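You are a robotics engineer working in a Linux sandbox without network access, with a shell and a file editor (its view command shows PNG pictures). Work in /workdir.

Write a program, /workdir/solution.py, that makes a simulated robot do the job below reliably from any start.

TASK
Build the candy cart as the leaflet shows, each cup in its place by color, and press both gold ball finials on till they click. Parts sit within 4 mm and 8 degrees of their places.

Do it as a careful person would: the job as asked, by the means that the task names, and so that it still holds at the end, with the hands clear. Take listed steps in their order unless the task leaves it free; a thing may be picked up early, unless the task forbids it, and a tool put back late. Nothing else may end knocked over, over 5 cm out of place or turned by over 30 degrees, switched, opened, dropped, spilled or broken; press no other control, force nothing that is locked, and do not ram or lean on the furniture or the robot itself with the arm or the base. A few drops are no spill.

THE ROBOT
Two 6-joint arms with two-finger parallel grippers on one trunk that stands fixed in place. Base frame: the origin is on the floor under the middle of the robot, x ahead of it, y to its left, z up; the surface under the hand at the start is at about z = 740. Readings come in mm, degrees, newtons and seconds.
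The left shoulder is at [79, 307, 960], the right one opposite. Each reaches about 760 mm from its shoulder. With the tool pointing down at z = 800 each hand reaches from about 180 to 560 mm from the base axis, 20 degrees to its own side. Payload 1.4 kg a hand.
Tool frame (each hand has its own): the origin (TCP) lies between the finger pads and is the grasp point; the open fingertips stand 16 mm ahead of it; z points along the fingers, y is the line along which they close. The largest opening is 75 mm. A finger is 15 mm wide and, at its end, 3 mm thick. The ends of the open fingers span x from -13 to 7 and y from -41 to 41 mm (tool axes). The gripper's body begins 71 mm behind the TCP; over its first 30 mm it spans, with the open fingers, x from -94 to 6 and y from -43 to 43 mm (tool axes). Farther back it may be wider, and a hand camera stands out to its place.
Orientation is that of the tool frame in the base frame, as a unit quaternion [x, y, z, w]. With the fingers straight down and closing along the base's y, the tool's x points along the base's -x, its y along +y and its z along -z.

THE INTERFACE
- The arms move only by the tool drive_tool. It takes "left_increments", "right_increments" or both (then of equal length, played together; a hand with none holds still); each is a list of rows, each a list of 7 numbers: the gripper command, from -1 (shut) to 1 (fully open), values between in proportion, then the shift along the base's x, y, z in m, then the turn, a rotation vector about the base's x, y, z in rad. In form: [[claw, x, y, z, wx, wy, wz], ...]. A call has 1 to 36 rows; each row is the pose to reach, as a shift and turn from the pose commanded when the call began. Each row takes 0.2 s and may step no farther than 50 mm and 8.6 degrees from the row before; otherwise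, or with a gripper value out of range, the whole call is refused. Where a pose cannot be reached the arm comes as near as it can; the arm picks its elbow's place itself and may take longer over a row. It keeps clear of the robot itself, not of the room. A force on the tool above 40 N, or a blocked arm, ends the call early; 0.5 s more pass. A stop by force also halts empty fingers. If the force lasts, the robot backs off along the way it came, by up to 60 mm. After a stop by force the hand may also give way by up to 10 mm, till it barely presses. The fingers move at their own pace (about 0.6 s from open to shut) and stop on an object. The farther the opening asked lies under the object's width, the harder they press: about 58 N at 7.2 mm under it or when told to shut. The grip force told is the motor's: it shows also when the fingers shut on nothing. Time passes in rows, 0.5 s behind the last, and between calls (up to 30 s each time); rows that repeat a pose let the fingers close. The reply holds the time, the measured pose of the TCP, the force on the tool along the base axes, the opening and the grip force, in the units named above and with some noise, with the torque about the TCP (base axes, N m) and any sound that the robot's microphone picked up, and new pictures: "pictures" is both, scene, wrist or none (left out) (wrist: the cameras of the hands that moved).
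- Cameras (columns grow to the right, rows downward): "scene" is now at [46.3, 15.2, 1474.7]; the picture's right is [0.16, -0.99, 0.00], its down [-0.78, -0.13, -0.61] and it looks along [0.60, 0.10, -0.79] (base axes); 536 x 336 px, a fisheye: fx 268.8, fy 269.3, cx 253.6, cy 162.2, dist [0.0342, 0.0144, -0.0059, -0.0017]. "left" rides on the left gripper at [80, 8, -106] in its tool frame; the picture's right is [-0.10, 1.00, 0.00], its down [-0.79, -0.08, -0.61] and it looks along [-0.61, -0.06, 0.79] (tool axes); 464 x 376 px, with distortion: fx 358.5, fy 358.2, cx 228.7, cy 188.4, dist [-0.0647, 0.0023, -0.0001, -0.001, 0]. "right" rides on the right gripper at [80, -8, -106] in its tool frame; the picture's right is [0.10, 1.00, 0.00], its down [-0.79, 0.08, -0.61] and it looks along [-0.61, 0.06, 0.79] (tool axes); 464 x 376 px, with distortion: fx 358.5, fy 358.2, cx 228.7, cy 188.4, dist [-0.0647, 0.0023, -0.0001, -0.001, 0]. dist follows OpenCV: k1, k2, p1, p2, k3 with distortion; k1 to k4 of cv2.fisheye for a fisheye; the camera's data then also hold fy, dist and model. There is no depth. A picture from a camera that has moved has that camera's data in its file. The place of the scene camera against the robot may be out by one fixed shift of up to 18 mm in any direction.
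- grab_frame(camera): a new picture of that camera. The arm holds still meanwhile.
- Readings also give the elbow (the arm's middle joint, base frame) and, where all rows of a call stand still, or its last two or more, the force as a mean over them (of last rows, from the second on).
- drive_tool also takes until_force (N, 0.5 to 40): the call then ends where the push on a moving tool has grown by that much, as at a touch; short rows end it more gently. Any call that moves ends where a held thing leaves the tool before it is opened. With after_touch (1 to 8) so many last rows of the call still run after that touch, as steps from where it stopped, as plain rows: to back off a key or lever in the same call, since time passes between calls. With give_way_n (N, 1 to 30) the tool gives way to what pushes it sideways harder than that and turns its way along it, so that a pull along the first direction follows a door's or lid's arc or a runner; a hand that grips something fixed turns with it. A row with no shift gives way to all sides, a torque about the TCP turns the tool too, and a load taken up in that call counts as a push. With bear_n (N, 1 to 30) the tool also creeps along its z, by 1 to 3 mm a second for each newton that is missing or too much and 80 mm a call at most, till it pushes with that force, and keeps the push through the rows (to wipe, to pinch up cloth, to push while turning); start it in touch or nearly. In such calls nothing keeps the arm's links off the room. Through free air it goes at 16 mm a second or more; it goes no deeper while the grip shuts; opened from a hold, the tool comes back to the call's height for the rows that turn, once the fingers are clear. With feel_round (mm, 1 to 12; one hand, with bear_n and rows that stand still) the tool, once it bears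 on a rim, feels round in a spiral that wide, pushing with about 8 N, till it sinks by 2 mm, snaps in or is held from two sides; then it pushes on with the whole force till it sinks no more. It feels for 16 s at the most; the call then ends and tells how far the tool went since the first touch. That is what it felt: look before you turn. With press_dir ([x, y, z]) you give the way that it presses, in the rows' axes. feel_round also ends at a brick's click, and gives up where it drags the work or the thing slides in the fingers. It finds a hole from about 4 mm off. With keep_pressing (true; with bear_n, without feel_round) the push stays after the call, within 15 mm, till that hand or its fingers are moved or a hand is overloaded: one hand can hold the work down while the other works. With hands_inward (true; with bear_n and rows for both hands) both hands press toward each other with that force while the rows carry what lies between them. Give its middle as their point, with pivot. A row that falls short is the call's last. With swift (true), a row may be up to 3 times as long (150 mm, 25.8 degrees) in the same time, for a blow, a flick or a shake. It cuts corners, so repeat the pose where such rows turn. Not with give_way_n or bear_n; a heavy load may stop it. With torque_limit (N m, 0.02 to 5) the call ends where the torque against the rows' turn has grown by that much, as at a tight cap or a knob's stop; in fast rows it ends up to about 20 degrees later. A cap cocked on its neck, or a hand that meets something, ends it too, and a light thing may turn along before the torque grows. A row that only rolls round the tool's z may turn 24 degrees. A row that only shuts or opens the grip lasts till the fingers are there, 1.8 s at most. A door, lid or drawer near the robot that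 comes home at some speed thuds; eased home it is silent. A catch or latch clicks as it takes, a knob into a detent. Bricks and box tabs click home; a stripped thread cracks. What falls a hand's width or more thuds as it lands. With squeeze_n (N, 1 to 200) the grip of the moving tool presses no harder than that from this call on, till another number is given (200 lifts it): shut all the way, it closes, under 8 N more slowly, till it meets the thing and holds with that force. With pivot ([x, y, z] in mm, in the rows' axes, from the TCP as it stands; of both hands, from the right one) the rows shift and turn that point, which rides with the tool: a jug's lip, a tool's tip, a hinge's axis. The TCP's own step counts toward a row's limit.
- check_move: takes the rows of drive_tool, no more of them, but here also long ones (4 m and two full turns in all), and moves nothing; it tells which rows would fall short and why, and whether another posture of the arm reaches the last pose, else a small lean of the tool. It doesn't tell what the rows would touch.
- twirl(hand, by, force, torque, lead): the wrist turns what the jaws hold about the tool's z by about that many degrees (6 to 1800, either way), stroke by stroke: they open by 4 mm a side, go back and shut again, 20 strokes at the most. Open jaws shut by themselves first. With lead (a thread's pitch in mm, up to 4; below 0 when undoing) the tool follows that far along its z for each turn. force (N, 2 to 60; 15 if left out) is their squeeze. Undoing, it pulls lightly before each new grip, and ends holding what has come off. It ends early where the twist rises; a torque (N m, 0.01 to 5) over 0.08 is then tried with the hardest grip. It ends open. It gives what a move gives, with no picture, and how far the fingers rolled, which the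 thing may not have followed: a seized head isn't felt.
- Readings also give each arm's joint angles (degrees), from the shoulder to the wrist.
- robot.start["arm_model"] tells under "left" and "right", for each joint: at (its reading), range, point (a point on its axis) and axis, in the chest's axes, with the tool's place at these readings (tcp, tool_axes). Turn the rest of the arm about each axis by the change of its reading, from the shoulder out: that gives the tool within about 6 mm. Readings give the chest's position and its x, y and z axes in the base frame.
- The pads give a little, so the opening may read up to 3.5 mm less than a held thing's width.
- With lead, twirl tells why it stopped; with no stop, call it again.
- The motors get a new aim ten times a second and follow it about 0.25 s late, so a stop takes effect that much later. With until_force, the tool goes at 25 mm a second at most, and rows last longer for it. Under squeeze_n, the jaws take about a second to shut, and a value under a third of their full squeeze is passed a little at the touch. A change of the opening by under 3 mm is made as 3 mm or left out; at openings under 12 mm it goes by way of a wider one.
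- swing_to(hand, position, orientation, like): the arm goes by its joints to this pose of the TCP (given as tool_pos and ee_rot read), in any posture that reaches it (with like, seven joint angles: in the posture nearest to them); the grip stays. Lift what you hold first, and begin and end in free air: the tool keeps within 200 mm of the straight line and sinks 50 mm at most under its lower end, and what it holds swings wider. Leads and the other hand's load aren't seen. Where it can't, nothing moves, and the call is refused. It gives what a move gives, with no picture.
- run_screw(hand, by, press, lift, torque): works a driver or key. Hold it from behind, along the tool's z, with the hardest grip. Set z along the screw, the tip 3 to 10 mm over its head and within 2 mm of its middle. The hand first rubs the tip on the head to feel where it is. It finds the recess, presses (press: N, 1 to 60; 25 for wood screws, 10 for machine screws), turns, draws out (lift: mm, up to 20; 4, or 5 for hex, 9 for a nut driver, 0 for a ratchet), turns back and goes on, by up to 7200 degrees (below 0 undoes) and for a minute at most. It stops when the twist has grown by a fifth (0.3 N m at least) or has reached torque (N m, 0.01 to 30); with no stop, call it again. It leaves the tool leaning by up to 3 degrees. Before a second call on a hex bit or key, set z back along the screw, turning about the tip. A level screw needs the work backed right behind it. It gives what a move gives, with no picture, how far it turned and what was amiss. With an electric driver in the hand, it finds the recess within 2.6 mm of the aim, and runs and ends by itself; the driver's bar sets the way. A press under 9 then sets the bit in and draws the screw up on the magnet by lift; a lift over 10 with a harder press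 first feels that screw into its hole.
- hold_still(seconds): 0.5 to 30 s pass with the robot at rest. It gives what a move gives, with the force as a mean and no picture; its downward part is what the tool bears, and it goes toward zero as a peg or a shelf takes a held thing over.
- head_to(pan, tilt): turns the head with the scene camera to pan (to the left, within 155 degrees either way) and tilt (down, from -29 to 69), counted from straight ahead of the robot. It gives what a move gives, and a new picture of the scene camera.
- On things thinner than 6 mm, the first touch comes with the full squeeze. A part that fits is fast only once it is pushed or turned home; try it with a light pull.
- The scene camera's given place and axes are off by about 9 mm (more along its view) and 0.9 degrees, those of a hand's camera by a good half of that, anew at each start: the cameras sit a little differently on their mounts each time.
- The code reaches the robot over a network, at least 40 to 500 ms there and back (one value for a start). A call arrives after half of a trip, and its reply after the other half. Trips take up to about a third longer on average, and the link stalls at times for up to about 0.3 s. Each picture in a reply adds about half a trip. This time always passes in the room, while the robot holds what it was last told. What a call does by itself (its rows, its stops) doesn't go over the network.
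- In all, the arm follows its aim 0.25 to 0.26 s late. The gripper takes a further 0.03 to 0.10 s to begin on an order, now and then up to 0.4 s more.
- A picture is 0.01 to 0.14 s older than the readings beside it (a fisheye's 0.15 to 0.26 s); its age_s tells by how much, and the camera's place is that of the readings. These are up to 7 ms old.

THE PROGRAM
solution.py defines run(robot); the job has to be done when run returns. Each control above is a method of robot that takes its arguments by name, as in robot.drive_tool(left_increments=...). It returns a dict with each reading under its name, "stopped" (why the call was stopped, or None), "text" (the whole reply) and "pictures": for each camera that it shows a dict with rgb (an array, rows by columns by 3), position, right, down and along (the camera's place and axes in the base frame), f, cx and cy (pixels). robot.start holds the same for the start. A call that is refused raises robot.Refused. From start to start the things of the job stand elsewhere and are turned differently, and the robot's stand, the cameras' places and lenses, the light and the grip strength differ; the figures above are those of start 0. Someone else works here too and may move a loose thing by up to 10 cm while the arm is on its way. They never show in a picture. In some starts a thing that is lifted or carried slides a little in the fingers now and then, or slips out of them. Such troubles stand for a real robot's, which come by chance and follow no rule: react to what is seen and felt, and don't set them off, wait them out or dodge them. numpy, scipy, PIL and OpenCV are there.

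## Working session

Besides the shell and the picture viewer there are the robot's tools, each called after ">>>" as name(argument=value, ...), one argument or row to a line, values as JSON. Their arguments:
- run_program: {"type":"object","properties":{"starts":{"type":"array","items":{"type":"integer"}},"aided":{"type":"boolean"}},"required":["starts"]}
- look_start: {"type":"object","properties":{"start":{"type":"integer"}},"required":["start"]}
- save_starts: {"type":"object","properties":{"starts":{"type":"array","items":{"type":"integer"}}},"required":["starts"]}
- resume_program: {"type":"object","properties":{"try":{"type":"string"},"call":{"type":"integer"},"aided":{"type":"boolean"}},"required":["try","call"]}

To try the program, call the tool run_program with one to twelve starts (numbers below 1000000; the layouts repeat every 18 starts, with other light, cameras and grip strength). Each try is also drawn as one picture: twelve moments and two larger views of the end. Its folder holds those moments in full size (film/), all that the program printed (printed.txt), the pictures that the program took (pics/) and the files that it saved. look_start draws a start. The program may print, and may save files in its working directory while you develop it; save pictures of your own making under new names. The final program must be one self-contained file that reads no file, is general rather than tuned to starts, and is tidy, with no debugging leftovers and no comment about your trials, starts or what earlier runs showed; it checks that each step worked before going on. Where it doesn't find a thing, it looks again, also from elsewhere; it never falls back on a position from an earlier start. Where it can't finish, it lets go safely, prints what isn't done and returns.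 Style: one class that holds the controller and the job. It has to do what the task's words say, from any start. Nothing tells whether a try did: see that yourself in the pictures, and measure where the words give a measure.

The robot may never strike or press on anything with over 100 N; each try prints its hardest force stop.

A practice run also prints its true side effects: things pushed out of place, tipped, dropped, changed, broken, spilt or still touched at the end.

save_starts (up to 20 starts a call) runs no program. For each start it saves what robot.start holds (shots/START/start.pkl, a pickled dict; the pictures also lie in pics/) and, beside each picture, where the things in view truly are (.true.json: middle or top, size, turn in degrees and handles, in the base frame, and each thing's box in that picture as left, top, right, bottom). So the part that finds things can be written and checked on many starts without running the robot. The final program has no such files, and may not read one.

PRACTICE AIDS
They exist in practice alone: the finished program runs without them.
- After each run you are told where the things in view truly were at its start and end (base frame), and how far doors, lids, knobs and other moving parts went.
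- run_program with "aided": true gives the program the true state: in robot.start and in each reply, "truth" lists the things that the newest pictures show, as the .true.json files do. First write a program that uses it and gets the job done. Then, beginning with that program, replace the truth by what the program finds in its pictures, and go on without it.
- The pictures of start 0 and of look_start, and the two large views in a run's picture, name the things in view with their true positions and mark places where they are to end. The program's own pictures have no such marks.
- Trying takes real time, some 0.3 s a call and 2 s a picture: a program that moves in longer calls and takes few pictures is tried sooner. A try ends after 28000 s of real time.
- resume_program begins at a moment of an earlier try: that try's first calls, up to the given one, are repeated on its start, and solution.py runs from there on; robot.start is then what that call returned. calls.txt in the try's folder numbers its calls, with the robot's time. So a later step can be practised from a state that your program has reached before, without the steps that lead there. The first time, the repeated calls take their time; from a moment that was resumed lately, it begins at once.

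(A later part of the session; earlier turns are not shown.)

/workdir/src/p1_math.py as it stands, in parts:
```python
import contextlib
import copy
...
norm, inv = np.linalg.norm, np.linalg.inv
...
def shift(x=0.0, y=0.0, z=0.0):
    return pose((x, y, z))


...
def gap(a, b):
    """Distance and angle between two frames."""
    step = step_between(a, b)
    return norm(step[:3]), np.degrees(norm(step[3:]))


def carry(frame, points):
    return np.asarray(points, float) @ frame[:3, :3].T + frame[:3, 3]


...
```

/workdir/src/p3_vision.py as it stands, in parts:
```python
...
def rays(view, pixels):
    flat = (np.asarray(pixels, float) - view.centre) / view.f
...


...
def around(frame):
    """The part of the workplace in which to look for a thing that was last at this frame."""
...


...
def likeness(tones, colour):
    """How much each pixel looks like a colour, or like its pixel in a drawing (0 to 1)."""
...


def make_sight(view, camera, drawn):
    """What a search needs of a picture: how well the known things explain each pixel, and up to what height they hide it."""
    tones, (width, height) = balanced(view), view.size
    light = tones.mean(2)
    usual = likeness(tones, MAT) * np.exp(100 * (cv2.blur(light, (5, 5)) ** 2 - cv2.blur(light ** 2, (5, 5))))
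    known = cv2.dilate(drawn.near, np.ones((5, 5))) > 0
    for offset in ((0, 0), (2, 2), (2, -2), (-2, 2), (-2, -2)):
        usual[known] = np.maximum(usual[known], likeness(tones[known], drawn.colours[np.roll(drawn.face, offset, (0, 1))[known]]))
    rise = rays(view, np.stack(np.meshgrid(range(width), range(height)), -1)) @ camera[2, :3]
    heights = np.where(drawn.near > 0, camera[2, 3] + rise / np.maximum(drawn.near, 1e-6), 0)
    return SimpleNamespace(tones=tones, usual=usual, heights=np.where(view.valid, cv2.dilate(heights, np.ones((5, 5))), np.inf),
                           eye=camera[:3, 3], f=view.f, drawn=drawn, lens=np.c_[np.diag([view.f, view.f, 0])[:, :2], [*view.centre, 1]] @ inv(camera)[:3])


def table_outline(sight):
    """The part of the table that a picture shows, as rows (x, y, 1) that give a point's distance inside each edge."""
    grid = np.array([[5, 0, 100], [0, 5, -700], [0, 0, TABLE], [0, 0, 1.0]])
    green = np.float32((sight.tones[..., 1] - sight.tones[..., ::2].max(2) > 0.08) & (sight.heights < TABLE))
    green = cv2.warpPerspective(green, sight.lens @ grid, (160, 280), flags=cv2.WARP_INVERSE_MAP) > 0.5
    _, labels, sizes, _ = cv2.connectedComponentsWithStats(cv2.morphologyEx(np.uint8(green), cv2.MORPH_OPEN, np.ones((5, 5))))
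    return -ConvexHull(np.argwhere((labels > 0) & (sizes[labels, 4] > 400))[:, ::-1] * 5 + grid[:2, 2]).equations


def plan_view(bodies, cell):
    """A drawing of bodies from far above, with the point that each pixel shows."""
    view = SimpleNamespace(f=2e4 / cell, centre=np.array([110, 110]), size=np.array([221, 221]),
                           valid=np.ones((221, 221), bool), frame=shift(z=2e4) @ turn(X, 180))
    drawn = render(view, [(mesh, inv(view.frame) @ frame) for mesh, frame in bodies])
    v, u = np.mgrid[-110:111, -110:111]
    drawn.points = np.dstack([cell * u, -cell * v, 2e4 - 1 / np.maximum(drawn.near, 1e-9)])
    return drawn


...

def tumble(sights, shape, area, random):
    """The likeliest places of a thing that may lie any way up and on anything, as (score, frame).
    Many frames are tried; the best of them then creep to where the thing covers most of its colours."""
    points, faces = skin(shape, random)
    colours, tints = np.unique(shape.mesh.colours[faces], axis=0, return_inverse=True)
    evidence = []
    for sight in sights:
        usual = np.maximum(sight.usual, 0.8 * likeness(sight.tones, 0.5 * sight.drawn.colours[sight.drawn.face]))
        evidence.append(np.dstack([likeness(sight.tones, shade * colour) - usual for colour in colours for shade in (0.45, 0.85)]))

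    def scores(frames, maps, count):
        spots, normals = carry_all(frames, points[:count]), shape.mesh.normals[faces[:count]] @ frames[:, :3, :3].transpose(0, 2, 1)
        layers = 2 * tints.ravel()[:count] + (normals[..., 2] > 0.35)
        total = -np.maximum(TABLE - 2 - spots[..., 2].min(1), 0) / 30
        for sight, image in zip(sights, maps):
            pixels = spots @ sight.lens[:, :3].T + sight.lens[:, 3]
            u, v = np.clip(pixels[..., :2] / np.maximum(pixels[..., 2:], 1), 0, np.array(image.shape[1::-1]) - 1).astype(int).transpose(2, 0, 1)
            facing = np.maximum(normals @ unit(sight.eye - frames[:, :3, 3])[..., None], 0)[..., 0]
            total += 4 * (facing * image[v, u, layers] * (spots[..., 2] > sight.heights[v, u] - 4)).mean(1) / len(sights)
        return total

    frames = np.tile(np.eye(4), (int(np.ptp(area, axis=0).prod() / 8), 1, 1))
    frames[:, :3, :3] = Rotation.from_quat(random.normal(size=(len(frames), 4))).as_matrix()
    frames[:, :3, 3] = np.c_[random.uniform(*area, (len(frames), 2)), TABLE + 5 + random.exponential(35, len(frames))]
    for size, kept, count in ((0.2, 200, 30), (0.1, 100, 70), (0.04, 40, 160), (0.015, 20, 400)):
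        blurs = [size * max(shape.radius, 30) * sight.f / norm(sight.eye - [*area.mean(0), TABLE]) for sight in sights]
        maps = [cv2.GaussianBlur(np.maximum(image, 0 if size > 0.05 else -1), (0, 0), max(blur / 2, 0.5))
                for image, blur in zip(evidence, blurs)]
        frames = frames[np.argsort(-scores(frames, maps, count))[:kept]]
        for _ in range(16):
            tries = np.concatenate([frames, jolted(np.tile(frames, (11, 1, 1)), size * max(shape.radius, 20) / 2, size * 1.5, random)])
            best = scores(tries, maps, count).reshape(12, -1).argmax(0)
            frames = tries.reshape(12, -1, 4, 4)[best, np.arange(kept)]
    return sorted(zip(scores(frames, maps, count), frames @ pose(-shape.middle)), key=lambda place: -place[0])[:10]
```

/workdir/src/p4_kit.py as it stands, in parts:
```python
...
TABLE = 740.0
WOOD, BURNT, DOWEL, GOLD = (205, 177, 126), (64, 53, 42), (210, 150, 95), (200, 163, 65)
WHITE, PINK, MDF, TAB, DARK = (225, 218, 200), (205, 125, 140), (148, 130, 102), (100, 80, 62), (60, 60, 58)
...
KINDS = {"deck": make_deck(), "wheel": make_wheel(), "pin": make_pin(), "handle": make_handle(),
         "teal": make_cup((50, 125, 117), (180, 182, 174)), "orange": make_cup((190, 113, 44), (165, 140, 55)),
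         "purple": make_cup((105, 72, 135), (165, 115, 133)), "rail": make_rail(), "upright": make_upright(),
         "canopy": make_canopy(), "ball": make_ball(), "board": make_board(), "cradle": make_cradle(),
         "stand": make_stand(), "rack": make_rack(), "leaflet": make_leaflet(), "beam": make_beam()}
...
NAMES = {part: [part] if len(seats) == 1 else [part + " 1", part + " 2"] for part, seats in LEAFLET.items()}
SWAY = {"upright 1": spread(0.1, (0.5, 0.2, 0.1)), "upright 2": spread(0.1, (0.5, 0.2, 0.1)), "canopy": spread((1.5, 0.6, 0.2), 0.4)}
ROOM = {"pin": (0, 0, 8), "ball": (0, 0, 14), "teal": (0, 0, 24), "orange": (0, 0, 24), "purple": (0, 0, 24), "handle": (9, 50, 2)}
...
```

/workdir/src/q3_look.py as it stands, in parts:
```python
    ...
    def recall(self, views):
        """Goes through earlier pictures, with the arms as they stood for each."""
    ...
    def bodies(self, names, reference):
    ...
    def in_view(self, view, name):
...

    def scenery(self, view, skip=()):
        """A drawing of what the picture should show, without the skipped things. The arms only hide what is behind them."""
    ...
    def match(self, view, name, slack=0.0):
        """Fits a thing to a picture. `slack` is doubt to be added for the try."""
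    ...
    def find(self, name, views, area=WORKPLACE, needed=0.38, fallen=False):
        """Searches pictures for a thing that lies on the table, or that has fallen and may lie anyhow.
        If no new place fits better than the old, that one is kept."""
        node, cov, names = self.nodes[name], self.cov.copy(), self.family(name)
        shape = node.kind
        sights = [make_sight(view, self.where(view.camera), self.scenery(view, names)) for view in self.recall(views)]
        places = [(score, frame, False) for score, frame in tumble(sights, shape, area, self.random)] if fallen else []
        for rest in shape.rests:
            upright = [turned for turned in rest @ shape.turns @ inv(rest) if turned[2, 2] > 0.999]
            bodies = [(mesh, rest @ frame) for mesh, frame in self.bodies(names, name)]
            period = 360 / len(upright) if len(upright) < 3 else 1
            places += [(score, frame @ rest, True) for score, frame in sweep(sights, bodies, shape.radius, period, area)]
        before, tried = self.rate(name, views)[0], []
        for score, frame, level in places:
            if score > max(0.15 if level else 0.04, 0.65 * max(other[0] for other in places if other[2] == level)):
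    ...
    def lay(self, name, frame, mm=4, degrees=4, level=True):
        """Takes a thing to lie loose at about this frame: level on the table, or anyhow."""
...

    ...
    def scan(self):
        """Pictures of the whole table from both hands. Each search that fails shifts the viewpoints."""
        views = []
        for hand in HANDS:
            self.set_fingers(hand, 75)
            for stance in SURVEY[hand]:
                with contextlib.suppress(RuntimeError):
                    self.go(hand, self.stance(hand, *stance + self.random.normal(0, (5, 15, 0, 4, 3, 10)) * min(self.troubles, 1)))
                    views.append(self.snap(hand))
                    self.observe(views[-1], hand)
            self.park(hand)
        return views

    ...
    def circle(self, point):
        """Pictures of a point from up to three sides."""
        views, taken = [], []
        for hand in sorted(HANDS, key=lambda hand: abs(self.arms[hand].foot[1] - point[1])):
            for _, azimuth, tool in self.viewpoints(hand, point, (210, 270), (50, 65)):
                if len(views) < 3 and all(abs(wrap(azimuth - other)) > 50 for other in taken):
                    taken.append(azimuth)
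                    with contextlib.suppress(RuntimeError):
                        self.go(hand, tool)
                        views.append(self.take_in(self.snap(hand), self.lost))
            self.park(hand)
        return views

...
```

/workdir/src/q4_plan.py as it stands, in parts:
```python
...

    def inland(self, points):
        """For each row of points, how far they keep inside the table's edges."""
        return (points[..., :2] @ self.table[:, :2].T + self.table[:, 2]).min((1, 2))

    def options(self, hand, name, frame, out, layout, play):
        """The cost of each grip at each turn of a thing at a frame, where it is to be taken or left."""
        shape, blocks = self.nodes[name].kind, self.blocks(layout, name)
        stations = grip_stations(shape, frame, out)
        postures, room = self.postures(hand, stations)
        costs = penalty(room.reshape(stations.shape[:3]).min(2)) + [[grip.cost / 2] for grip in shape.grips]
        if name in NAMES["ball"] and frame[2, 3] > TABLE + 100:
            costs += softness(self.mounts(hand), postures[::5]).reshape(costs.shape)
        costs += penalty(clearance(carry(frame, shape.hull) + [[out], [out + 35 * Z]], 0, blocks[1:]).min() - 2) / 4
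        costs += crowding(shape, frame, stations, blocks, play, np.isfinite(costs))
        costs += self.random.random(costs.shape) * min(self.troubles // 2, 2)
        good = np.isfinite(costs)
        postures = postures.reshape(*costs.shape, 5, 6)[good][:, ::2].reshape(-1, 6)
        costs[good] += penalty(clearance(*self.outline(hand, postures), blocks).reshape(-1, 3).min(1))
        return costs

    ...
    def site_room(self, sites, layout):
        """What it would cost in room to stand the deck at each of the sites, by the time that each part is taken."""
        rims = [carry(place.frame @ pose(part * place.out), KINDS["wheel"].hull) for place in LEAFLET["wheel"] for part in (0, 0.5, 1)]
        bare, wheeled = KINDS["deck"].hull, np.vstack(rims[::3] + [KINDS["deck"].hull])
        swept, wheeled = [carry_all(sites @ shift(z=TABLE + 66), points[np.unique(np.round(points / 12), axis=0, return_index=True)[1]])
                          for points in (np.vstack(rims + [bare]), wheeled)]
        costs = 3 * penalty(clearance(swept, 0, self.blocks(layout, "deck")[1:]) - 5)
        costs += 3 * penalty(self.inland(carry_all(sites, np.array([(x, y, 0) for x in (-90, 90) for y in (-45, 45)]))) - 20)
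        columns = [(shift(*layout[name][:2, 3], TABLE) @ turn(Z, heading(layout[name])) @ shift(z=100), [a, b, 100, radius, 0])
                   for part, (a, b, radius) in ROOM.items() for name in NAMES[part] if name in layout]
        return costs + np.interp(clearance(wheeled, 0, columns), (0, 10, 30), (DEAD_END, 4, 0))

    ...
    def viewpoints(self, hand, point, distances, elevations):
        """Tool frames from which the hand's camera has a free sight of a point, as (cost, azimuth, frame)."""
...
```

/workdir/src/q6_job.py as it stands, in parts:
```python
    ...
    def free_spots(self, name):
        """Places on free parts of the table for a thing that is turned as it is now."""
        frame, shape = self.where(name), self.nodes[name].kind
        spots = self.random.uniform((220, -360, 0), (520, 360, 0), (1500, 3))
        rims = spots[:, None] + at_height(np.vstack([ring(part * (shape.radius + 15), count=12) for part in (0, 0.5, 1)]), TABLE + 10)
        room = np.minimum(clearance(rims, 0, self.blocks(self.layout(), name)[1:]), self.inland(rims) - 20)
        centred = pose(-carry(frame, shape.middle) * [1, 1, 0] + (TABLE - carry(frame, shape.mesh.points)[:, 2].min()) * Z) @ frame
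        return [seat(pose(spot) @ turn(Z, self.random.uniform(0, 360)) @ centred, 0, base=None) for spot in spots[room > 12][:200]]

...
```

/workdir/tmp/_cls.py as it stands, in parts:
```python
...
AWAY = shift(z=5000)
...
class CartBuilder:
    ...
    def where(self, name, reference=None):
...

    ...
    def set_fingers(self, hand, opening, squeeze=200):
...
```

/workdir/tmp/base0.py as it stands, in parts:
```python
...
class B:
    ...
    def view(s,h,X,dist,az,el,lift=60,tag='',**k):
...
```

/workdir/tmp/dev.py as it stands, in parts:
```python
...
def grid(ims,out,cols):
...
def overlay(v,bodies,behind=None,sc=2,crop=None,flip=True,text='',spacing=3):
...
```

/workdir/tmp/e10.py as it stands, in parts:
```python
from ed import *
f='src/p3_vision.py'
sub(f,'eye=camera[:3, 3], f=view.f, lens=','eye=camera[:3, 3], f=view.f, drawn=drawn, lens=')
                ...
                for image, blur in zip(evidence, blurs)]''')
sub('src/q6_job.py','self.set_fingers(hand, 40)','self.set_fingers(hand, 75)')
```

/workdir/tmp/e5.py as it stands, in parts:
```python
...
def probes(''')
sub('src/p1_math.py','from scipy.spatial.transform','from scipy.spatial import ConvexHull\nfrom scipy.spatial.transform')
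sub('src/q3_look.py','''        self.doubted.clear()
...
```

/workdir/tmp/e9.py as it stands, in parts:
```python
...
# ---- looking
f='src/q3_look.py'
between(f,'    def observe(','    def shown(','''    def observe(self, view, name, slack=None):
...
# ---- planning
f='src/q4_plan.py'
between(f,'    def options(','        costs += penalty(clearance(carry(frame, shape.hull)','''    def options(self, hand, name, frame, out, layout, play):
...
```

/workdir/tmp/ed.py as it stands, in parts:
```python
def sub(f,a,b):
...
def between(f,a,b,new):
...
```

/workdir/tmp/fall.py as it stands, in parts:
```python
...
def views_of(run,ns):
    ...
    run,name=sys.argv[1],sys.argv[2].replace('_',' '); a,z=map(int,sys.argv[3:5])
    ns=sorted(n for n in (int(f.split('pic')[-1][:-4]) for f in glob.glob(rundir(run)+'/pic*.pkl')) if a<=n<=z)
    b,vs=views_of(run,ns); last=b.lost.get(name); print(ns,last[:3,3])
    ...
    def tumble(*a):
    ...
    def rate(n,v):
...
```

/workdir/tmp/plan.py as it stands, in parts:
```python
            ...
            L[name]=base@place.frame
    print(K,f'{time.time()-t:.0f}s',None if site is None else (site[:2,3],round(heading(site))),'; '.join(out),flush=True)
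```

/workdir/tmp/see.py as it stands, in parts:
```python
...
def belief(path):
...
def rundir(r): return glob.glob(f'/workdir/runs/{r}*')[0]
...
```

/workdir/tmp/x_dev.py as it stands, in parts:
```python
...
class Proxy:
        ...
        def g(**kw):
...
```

View /tmp/see.png

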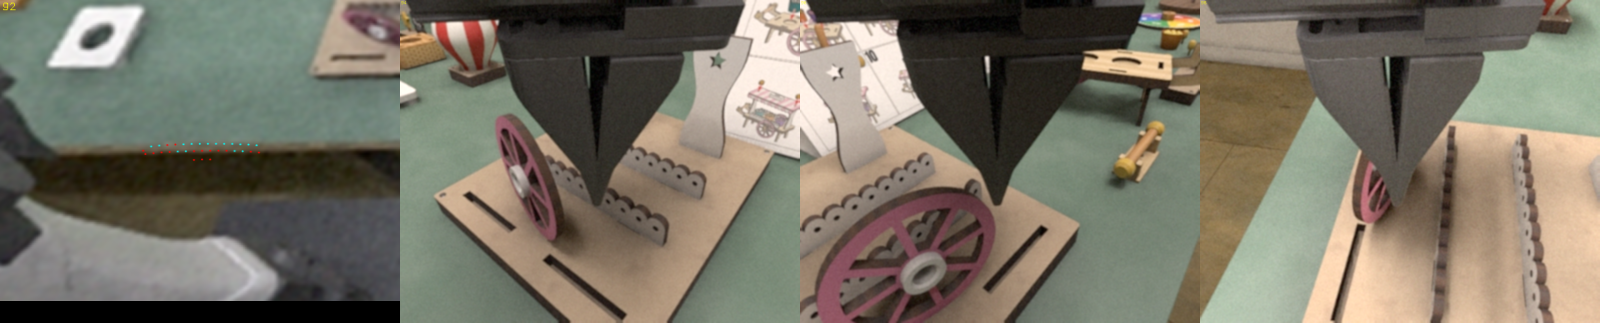

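```bash
cd /workdir/tmp; cat > t.py <<'E'
from fall import *
b,vs=views_of('028_start29',[92,94,96,98]); name='wheel 2'
print(b.where('rack')[:3,3],b.where('rail 1')[:3,3])
S=[make_sight(v,b.where(v.camera),b.scenery(v,[name])) for v in b.recall(vs)]
print([s.eye.round() for s in S])
for c in ((330,400),):
  for seed in range(3):
    r=tumble(S,KINDS['wheel'],np.array(c)+np.array([[-60],[60]]),np.random.default_rng(seed))
    for s,F in r[:2]:
        b.lay(name,F,level=False); print(f'{s:.2f}',F[:3,3].round(),F[:3,1].round(2),b.rate(name,vs)[0])
ims=[overlay(v,b.bodies([name],v.camera),b.scenery(v,[name]),sc=2,text='',spacing=4) for v in b.recall(vs[1:])]
for s in S[1:]:
    usual=np.maximum(s.usual,0.8*likeness(s.tones,0.5*s.drawn.colours[s.drawn.face]))
    ims.append(np.uint8(255*np.dstack([usual,likeness(s.tones,0.45*np.array(BURNT)),likeness(s.tones,0.45*np.array(PINK))]))[::-1,::-1])
grid([cv2.resize(i,None,fx=400/max(i.shape),fy=400/max(i.shape),interpolation=cv2.INTER_AREA) for i in ims],'/tmp/see.png',3)
E
OMP_NUM_THREADS=1 python3 t.py
```

```text
[345.81 355.54 758.05] [405.59 355.47 757.89]
[array([  36.,    0., 1477.]), array([278., 223., 934.]), array([272., 407., 935.]), array([392., 241., 964.])]
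0.24 [364. 366. 803.] [-0.97  0.25  0.01] 0.6922617035959788
0.22 [365. 368. 801.] [-0.97  0.25  0.  ] 0.6895773379746126
0.25 [364. 366. 803.] [ 0.97 -0.26 -0.01] 0.6941875744160128
0.25 [364. 365. 802.] [ 0.97 -0.26  0.01] 0.691314226025257
0.23 [364. 366. 803.] [ 0.97 -0.26 -0.01] 0.6951158156555025
0.23 [365. 367. 801.] [-0.97  0.26  0.02] 0.6869449115617867
```

View /tmp/see.png

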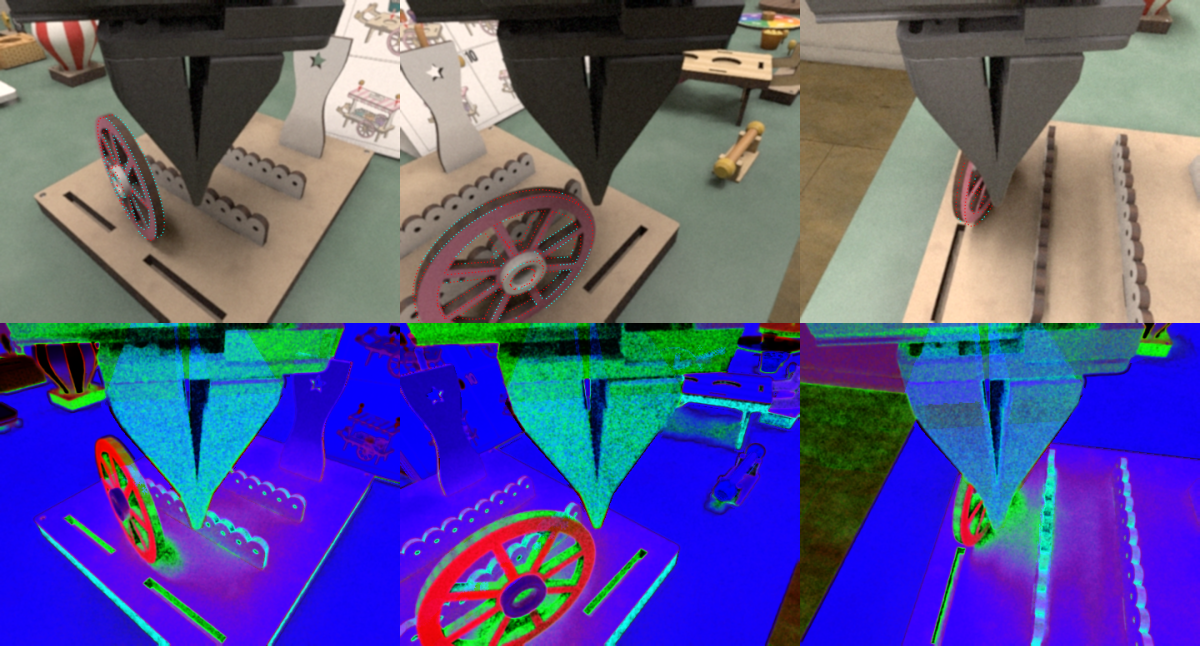

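```bash
cd /workdir/tmp; cat > e11.py <<'E'
from ed import *
f='src/p3_vision.py'
between(f,'    rise = rays(view','def table_outline','''    lines = rays(view, np.stack(np.meshgrid(range(width), range(height)), -1)) @ camera[:3, :3].T
    heights = np.where(drawn.near > 0, camera[2, 3] + lines[..., 2] / np.maximum(drawn.near, 1e-6), 0)
    return SimpleNamespace(tones=tones, usual=usual, heights=np.where(view.valid, cv2.dilate(heights, np.ones((5, 5))), np.inf),
                           ground=camera[:3, 3] + lines * (TABLE - camera[2, 3]) / np.minimum(lines[..., 2:], -1e-3),
                           lens=np.c_[np.diag([view.f, view.f, 0])[:, :2], [*view.centre, 1]] @ inv(camera)[:3],
                           eye=camera[:3, 3], f=view.f, drawn=drawn)


''')
sub(f,'def tumble(sights, shape, area, random):','def tumble(sights, shape, area, table, random):')
sub(f,'''        evidence.append(np.dstack([likeness(sight.tones, shade * colour) - usual for colour in colours for shade in (0.45, 0.85)]))
''','''        layers = np.dstack([likeness(sight.tones, shade * colour) - usual for colour in colours for shade in (0.45, 0.85)])
        evidence.append(np.where(inland(table, sight.ground[..., None, None, :]) > 8, layers, np.minimum(layers, 0)))
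''')
sub(f,'def plan_view(','''def inland(table, points):
    """For each row of points, how far they keep inside the table's edges."""
    return (points[..., :2] @ table[:, :2].T + table[:, 2]).min((-2, -1))


def plan_view(''')
sub(f,'''        frames = frames[np.argsort(-scores(frames, maps, count))[:kept]]
''','''        frames, crowds = frames[np.argsort(-scores(frames, maps, count))], collections.defaultdict(itertools.count)
        ranks = np.array([next(crowds[tuple(cell)]) for cell in frames[:, :2, 3] // 50])
        frames = frames[np.argsort(ranks > kept / 4, kind="stable")[:kept]]
''')
sub(f,'((0.2, 200, 30), (0.1, 100, 70), (0.04, 40, 160), (0.015, 20, 400))','((0.2, 400, 40), (0.1, 200, 80), (0.04, 80, 160), (0.015, 30, 400))')
sub(f,'.prod() / 8)','.prod() / 5)')
sub(f,'np.maximum(image, 0 if size > 0.05 else -1)','np.maximum(image, -0.0015 / size ** 2)')
sub('src/p1_math.py','import contextlib','import collections\nimport contextlib')
f='src/q4_plan.py'
between(f,'    def inland(','    def options(','')
sub(f,'self.inland(carry_all','inland(self.table, carry_all')
sub('src/q6_job.py','self.inland(rims)','inland(self.table, rims)')
f='src/q3_look.py'
sub(f,'shape, area, self.random)','shape, area, self.table, self.random)')
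sub(f,'''            for _, azimuth, tool in self.viewpoints(hand, point, (210, 270), (50, 65)):''','''            self.set_fingers(hand, 75)
            for _, azimuth, tool in self.viewpoints(hand, point, (260, 310), (50, 65)):''')
E
python3 e11.py; export OMP_NUM_THREADS=1; python3 fall.py 028_start29 wheel_2 90 100 | head -8
cat > t.py <<'E'
from fall import *
for run in sys.argv[1:]:
    ns=sorted(int(f.split('pic')[-1][:-4]) for f in glob.glob(rundir(run)+'/pic*.pkl'))[:12]
    ck=sorted(int(f.split('ck')[-1][:-4]) for f in glob.glob(rundir(run)+'/ck*.pkl')); ck=[c for c in ck if c>=ns[-1]][0]
    _,vs=views_of(run,ns); out=[]
    for name in ['wheel 1','rail 2','upright 1','board','handle','teal','pin 1','ball 2','canopy','deck']:
        b=belief(f'{rundir(run)}/ck{ck}.pkl'); F=b.where(name); t=time.time()
        cnt=[b.match(v,name).count if b.in_view(v,name) else 0 for v in b.recall(vs[1:])]
        use=[vs[0]]+[vs[1+k] for k in np.argsort(cnt)[::-1][:3]]; r0=b.rate(name,use)[0]
        b.lay(name,AWAY); sh=b.nodes[name].kind; rests=sh.rests; sh.rests=[]
        ok=b.find(name,use,around(shift(40,-30)@F),0.38,True); sh.rests=rests
        G=b.where(name); g=min((gap(F,G@T) for T in sh.turns),key=lambda g:g[1])
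        out.append(f"{name[:4]} {r0:.2f} "+(f"{norm(carry(F,sh.middle)-carry(G,sh.middle)):.0f}mm/{g[1]:.0f}d" if ok else 'NO')+f' {time.time()-t:.0f}s')
    print(run,'; '.join(out),flush=True)
E
(python3 t.py 028_start22 028_start24 > o1.txt 2>&1 &); python3 t.py 028_start23 028_start25; sleep 10; cat o1.txt
```

```text
[92, 94, 96, 98] [368.02 318.75 854.94]
tumble 3.2 ['0.24', '0.24', '0.24', '0.23', '0.23', '0.23', '0.22', '0.21', '0.02', '0.00']
  0.00 [   0.    0. 5000.] [0. 1. 0.] [0. 0. 1.]
  0.69 [364. 366. 803.] [ 0.97 -0.26 -0.  ] [-0.21 -0.77 -0.6 ]
  0.69 [364. 366. 803.] [ 0.97 -0.25  0.  ] [-0.2  -0.76 -0.62]
  0.69 [364. 366. 803.] [ 0.96 -0.26  0.  ] [-0.2  -0.76 -0.62]
  0.69 [364. 365. 803.] [ 0.97 -0.25  0.01] [-0.19 -0.78 -0.6 ]
  0.69 [364. 365. 803.] [ 0.97 -0.26  0.  ] [-0.21 -0.77 -0.6 ]
028_start23 whee 0.63 2mm/0d 7s; rail 0.67 0mm/0d 8s; upri 0.64 5mm/180d 7s; boar 0.72 NO 3s; hand 0.53 0mm/5d 7s; teal 0.74 1mm/6d 6s; pin  0.56 NO 5s; ball 0.55 NO 3s; cano 0.80 0mm/0d 9s; deck 0.73 0mm/0d 11s
028_start25 whee 0.62 1mm/0d 6s; rail 0.66 2mm/1d 5s; upri 0.65 5mm/180d 5s; boar 0.72 NO 4s; hand 0.48 1mm/1d 7s; teal 0.75 1mm/2d 6s; pin  0.61 1mm/7d 6s; ball 0.73 14mm/88d 5s; cano 0.81 0mm/0d 10s; deck 0.76 0mm/0d 12s
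028_start22 whee 0.63 1mm/0d 6s; rail 0.63 NO 3s; upri 0.63 NO 6s; boar 0.69 4mm/88d 5s; hand 0.53 1mm/3d 7s; teal 0.74 1mm/4d 5s; pin  0.61 1mm/2d 6s; ball 0.80 1mm/94d 5s; cano 0.80 1mm/0d 10s; deck 0.75 0mm/0d 11s
028_start24 whee 0.58 2mm/0d 7s; rail 0.63 NO 4s; upri 0.63 4mm/180d 6s; boar 0.73 NO 4s; hand 0.48 2mm/4d 7s; teal 0.78 1mm/0d 6s; pin  0.56 1mm/4d 6s; ball 0.80 1mm/84d 5s; cano 0.79 1mm/0d 9s; deck 0.73 0mm/0d 12s
```

```bash
cd /workdir; ls; ls tmp src; wc -l src/*.py
```

```text
pics
runs
shots
solution.py
src
start0
tmp
src:
p1_math.py
p2_mesh.py
p3_vision.py
p4_kit.py
p5_arm.py
q1_belief.py
q2_move.py
q3_look.py
q4_plan.py
q5_hand.py
q6_job.py

tmp:
P_canopy.pkl
P_cradle.pkl
P_deck.pkl
P_finger.pkl
P_handle.pkl
P_pin.pkl
P_rail.pkl
P_upright.pkl
P_wheel.pkl
_cls.py
a.png
a1.py
a2.py
a3.py
a4.py
a_play.py
a_rep.py
a_rep2.py
ana.py
ana2.py
ana2_0.pkl
ana2_15.pkl
ana3.py
b.png
base0.py
build.py
cal010.pkl
cal1.py
cal2.py
cal3.py
cal4.py
cal4_0.pkl
cal4_1.pkl
cal5.py
cal6.py
cfg.json
cl0.pkl
cl9.pkl
deckposes.pkl
deckposes2.pkl
det.py
dev.py
dry.py
e1.py
e10.py
e11.py
e2.py
e3.py
e4.py
e5.py
e6.py
e7.py
e8.py
e9.py
ed.py
end.py
fall.py
fine1.py
kin.py
layouts.py
lib.py
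m_ball.py
m_deck.py
m_deck2.py
m_finger.py
m_finger2.py
m_more.py
m_more2.py
m_parts.py
mock.py
mont.py
o1.txt
o2.txt
plan.py
rep.py
see.py
seeks.py
show.py
stiff.py
surv.py
t.py
top.py
trials.py
w0.pkl
w1.pkl
w10.pkl
w11.pkl
w12.pkl
w13.pkl
w14.pkl
w15.pkl
w16.pkl
w17.pkl
w2.pkl
w3.pkl
w4.pkl
w5.pkl
w6.pkl
w7.pkl
w8.pkl
w9.pkl
why.py
x_bench.py
x_both.py
x_dev.py
x_press.py
x_rep.py
x_survey.py
x_tmp.py
x_try.py
zoom.py
   111 src/p1_math.py
    80 src/p2_mesh.py
   377 src/p3_vision.py
   262 src/p4_kit.py
   142 src/p5_arm.py
   130 src/q1_belief.py
    92 src/q2_move.py
   269 src/q3_look.py
   270 src/q4_plan.py
   245 src/q5_hand.py
   165 src/q6_job.py
  2143 total
```

```bash
cd /workdir; cat src/p1_math.py src/p2_mesh.py
```

```text
import collections
import contextlib
import copy
import functools
import itertools
from types import SimpleNamespace

import cv2
import numpy as np
from scipy.linalg import block_diag
from scipy.ndimage import distance_transform_edt
from scipy.sparse import coo_matrix
from scipy.sparse.csgraph import connected_components, dijkstra
from scipy.spatial import ConvexHull
from scipy.spatial.transform import Rotation

# ---------------------------------------------------------------- rigid motions (mm, degrees)

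X, Y, Z = np.eye(3)
norm, inv = np.linalg.norm, np.linalg.inv


def unit(v):
    v = np.asarray(v, float)
    return v / np.maximum(norm(v, axis=-1, keepdims=True), 1e-12)


def skew(v):
    return np.array([[0, -v[2], v[1]], [v[2], 0, -v[0]], [-v[1], v[0], 0.0]])


def pose(position=(0, 0, 0), rotation=None):
    frame = np.eye(4)
    frame[:3, 3] = position
    if rotation is not None:
        frame[:3, :3] = rotation
    return frame


def shift(x=0.0, y=0.0, z=0.0):
    return pose((x, y, z))


def turn(axis, degrees=None):
    """A turn about an axis; without degrees, the axis is a rotation vector in radians."""
    size = np.sqrt(np.dot(axis, axis))
    angle = size if degrees is None else np.radians(degrees)
    k = skew(np.divide(axis, max(size, 1e-12)))
    return pose(rotation=np.eye(3) + np.sin(angle) * k + (1 - np.cos(angle)) * k @ k)


def turn_vector(frame):
    r = frame[:3, :3]
    v = np.array([r[2, 1] - r[1, 2], r[0, 2] - r[2, 0], r[1, 0] - r[0, 1]]) / 2
    sine, cosine = np.sqrt(v @ v), (np.trace(r) - 1) / 2
    if cosine < -0.99:
        return Rotation.from_matrix(r).as_rotvec()
    return v * (np.arctan2(sine, cosine) / sine if sine > 1e-9 else 1.0)


def moved(frame, step):
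    """The frame after a step (shift, rotation vector) given in its own axes."""
    return frame @ pose(step[:3]) @ turn(step[3:])


def step_between(a, b):
    relative = inv(a) @ b
    return np.r_[relative[:3, 3], turn_vector(relative)]


def gap(a, b):
    """Distance and angle between two frames."""
    step = step_between(a, b)
    return norm(step[:3]), np.degrees(norm(step[3:]))


def carry(frame, points):
    return np.asarray(points, float) @ frame[:3, :3].T + frame[:3, 3]


def carry_all(frames, points):
    return points @ frames[:, :3, :3].transpose(0, 2, 1) + frames[:, None, :3, 3]


def heading(frame):
    return np.degrees(np.arctan2(frame[1, 0], frame[0, 0]))


def wrap(degrees, period=360):
    return (degrees + period / 2) % period - period / 2


def aligning(a, b):
    """The smallest turn that takes direction a to direction b."""
    axis = np.cross(unit(a), unit(b))
    if norm(axis) < 1e-9:
        axis = np.cross(a, [0.3, 0.5, 0.8])
    return turn(axis, np.degrees(np.arccos(np.clip(unit(a) @ unit(b), -1, 1))))


def spread(mm, degrees):
    """The covariance of a step with these standard deviations."""
    return np.diag(np.r_[np.broadcast_to(mm, 3), np.radians(np.broadcast_to(degrees, 3))] ** 2)


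def adjoint(frame):
    """Takes a step in the axes of `frame` to the same motion in the axes of its parent."""
    r = frame[:3, :3]
    return np.block([[r, skew(frame[:3, 3]) @ r], [np.zeros((3, 3)), r]])


# ---------------------------------------------------------------- building shapes
# A face is (outlines, colour): the first outline runs anticlockwise, the others are holes.

def ring(radius, x=0.0, y=0.0, count=24, start=0, end=None):
    angles = np.radians(np.arange(count) * 360 / count if end is None else np.linspace(start, end, count))
    return np.c_[x + radius * np.cos(angles), y + radius * np.sin(angles)]


def oblong(length, width, x=0.0, y=0.0, corner=0.0):
    signs = ((1, 1), (-1, 1), (-1, -1), (1, -1))
    return np.vstack([ring(corner, x + a * (length / 2 - corner), y + b * (width / 2 - corner),
                           5 if corner else 1, 90 * k, 90 * k + 90) for k, (a, b) in enumerate(signs)])


def mirrored(half):
    """A whole outline from its right half, which runs upward."""
    half = np.array(half, float)
    return np.vstack([half, (half[half[:, 0] > 0] * [-1, 1])[::-1]])


def at_height(outline, z):
    return np.c_[outline, np.full(len(outline), z)]


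def prism(outline, low, high, colour, rim=None, holes=()):
    outlines = [np.array(outline, float)] + [np.array(hole, float)[::-1] for hole in holes]
    faces = [([at_height(o, high) for o in outlines], colour),
             ([at_height(o[::-1], low) for o in outlines], colour)]
    for o in outlines:
        for a, b in zip(o, np.roll(o, -1, axis=0)):
            faces.append(([np.array([[*a, low], [*b, low], [*b, high], [*a, high]])], rim or colour))
    return faces


def lathe(profile, colour, count=24):
    """A turned body from (radius, height) points, which run upward on its outside."""
    faces = []
    for (r0, z0), (r1, z1) in zip(profile, profile[1:]):
        a, b = at_height(ring(r0, count=count), z0), at_height(ring(r1, count=count), z1)
        if z0 == z1:
            outlines = [a, b[::-1]] if r0 > r1 else [b[::-1], a]
            faces.append((outlines[:2 if min(r0, r1) else 1], colour))
        else:
            faces += [([np.array([a[k - 1], a[k], b[k], b[k - 1]])], colour) for k in range(count)]
    return faces


def placed(frame, faces):
    return [([carry(frame, o) for o in outlines], colour) for outlines, colour in faces]


def solid(faces):
    """Joins faces into a mesh that knows its edges and its smooth patches."""
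    index, points, loops, normals, owners = {}, [], [], [], {}
    for number, (outlines, _) in enumerate(faces):
        loops.append([])
        for outline in outlines:
            loop = [index.setdefault(tuple(key), len(index)) for key in np.round(outline * 100).astype(int)]
            for k, point in zip(loop, outline):
                if k == len(points):
                    points.append(point)
            loops[-1].append(np.array(loop))
            for a, b in zip(loop, loop[1:] + loop[:1]):
                if a != b:
                    owners.setdefault((min(a, b), max(a, b)), []).append(number)
        normals.append(np.cross(outlines[0], np.roll(outlines[0], -1, axis=0)).sum(0))
    points, normals = np.array(points), unit(normals)
    colours = np.array([colour for _, colour in faces], float)
    ends = np.array(list(owners))
    sides = np.array([(o[0], o[-1]) for o in owners.values()])
    one, two = sides.T
    smooth = ((normals[one] * normals[two]).sum(1) > 0.82) & (colours[one] == colours[two]).all(1) & (one != two)
    links = coo_matrix((np.ones(smooth.sum()), (one[smooth], two[smooth])), (len(faces),) * 2)
    return SimpleNamespace(points=points, loops=loops, normals=normals, colours=colours, ends=ends, sides=sides,
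                           anchors=points[[face[0][0] for face in loops]], smooth=smooth,
                           patches=connected_components(links, directed=False)[1],
                           corners=np.concatenate([face[0] for face in loops]),
                           starts=np.cumsum([0] + [len(face[0]) for face in loops[:-1]]))
```

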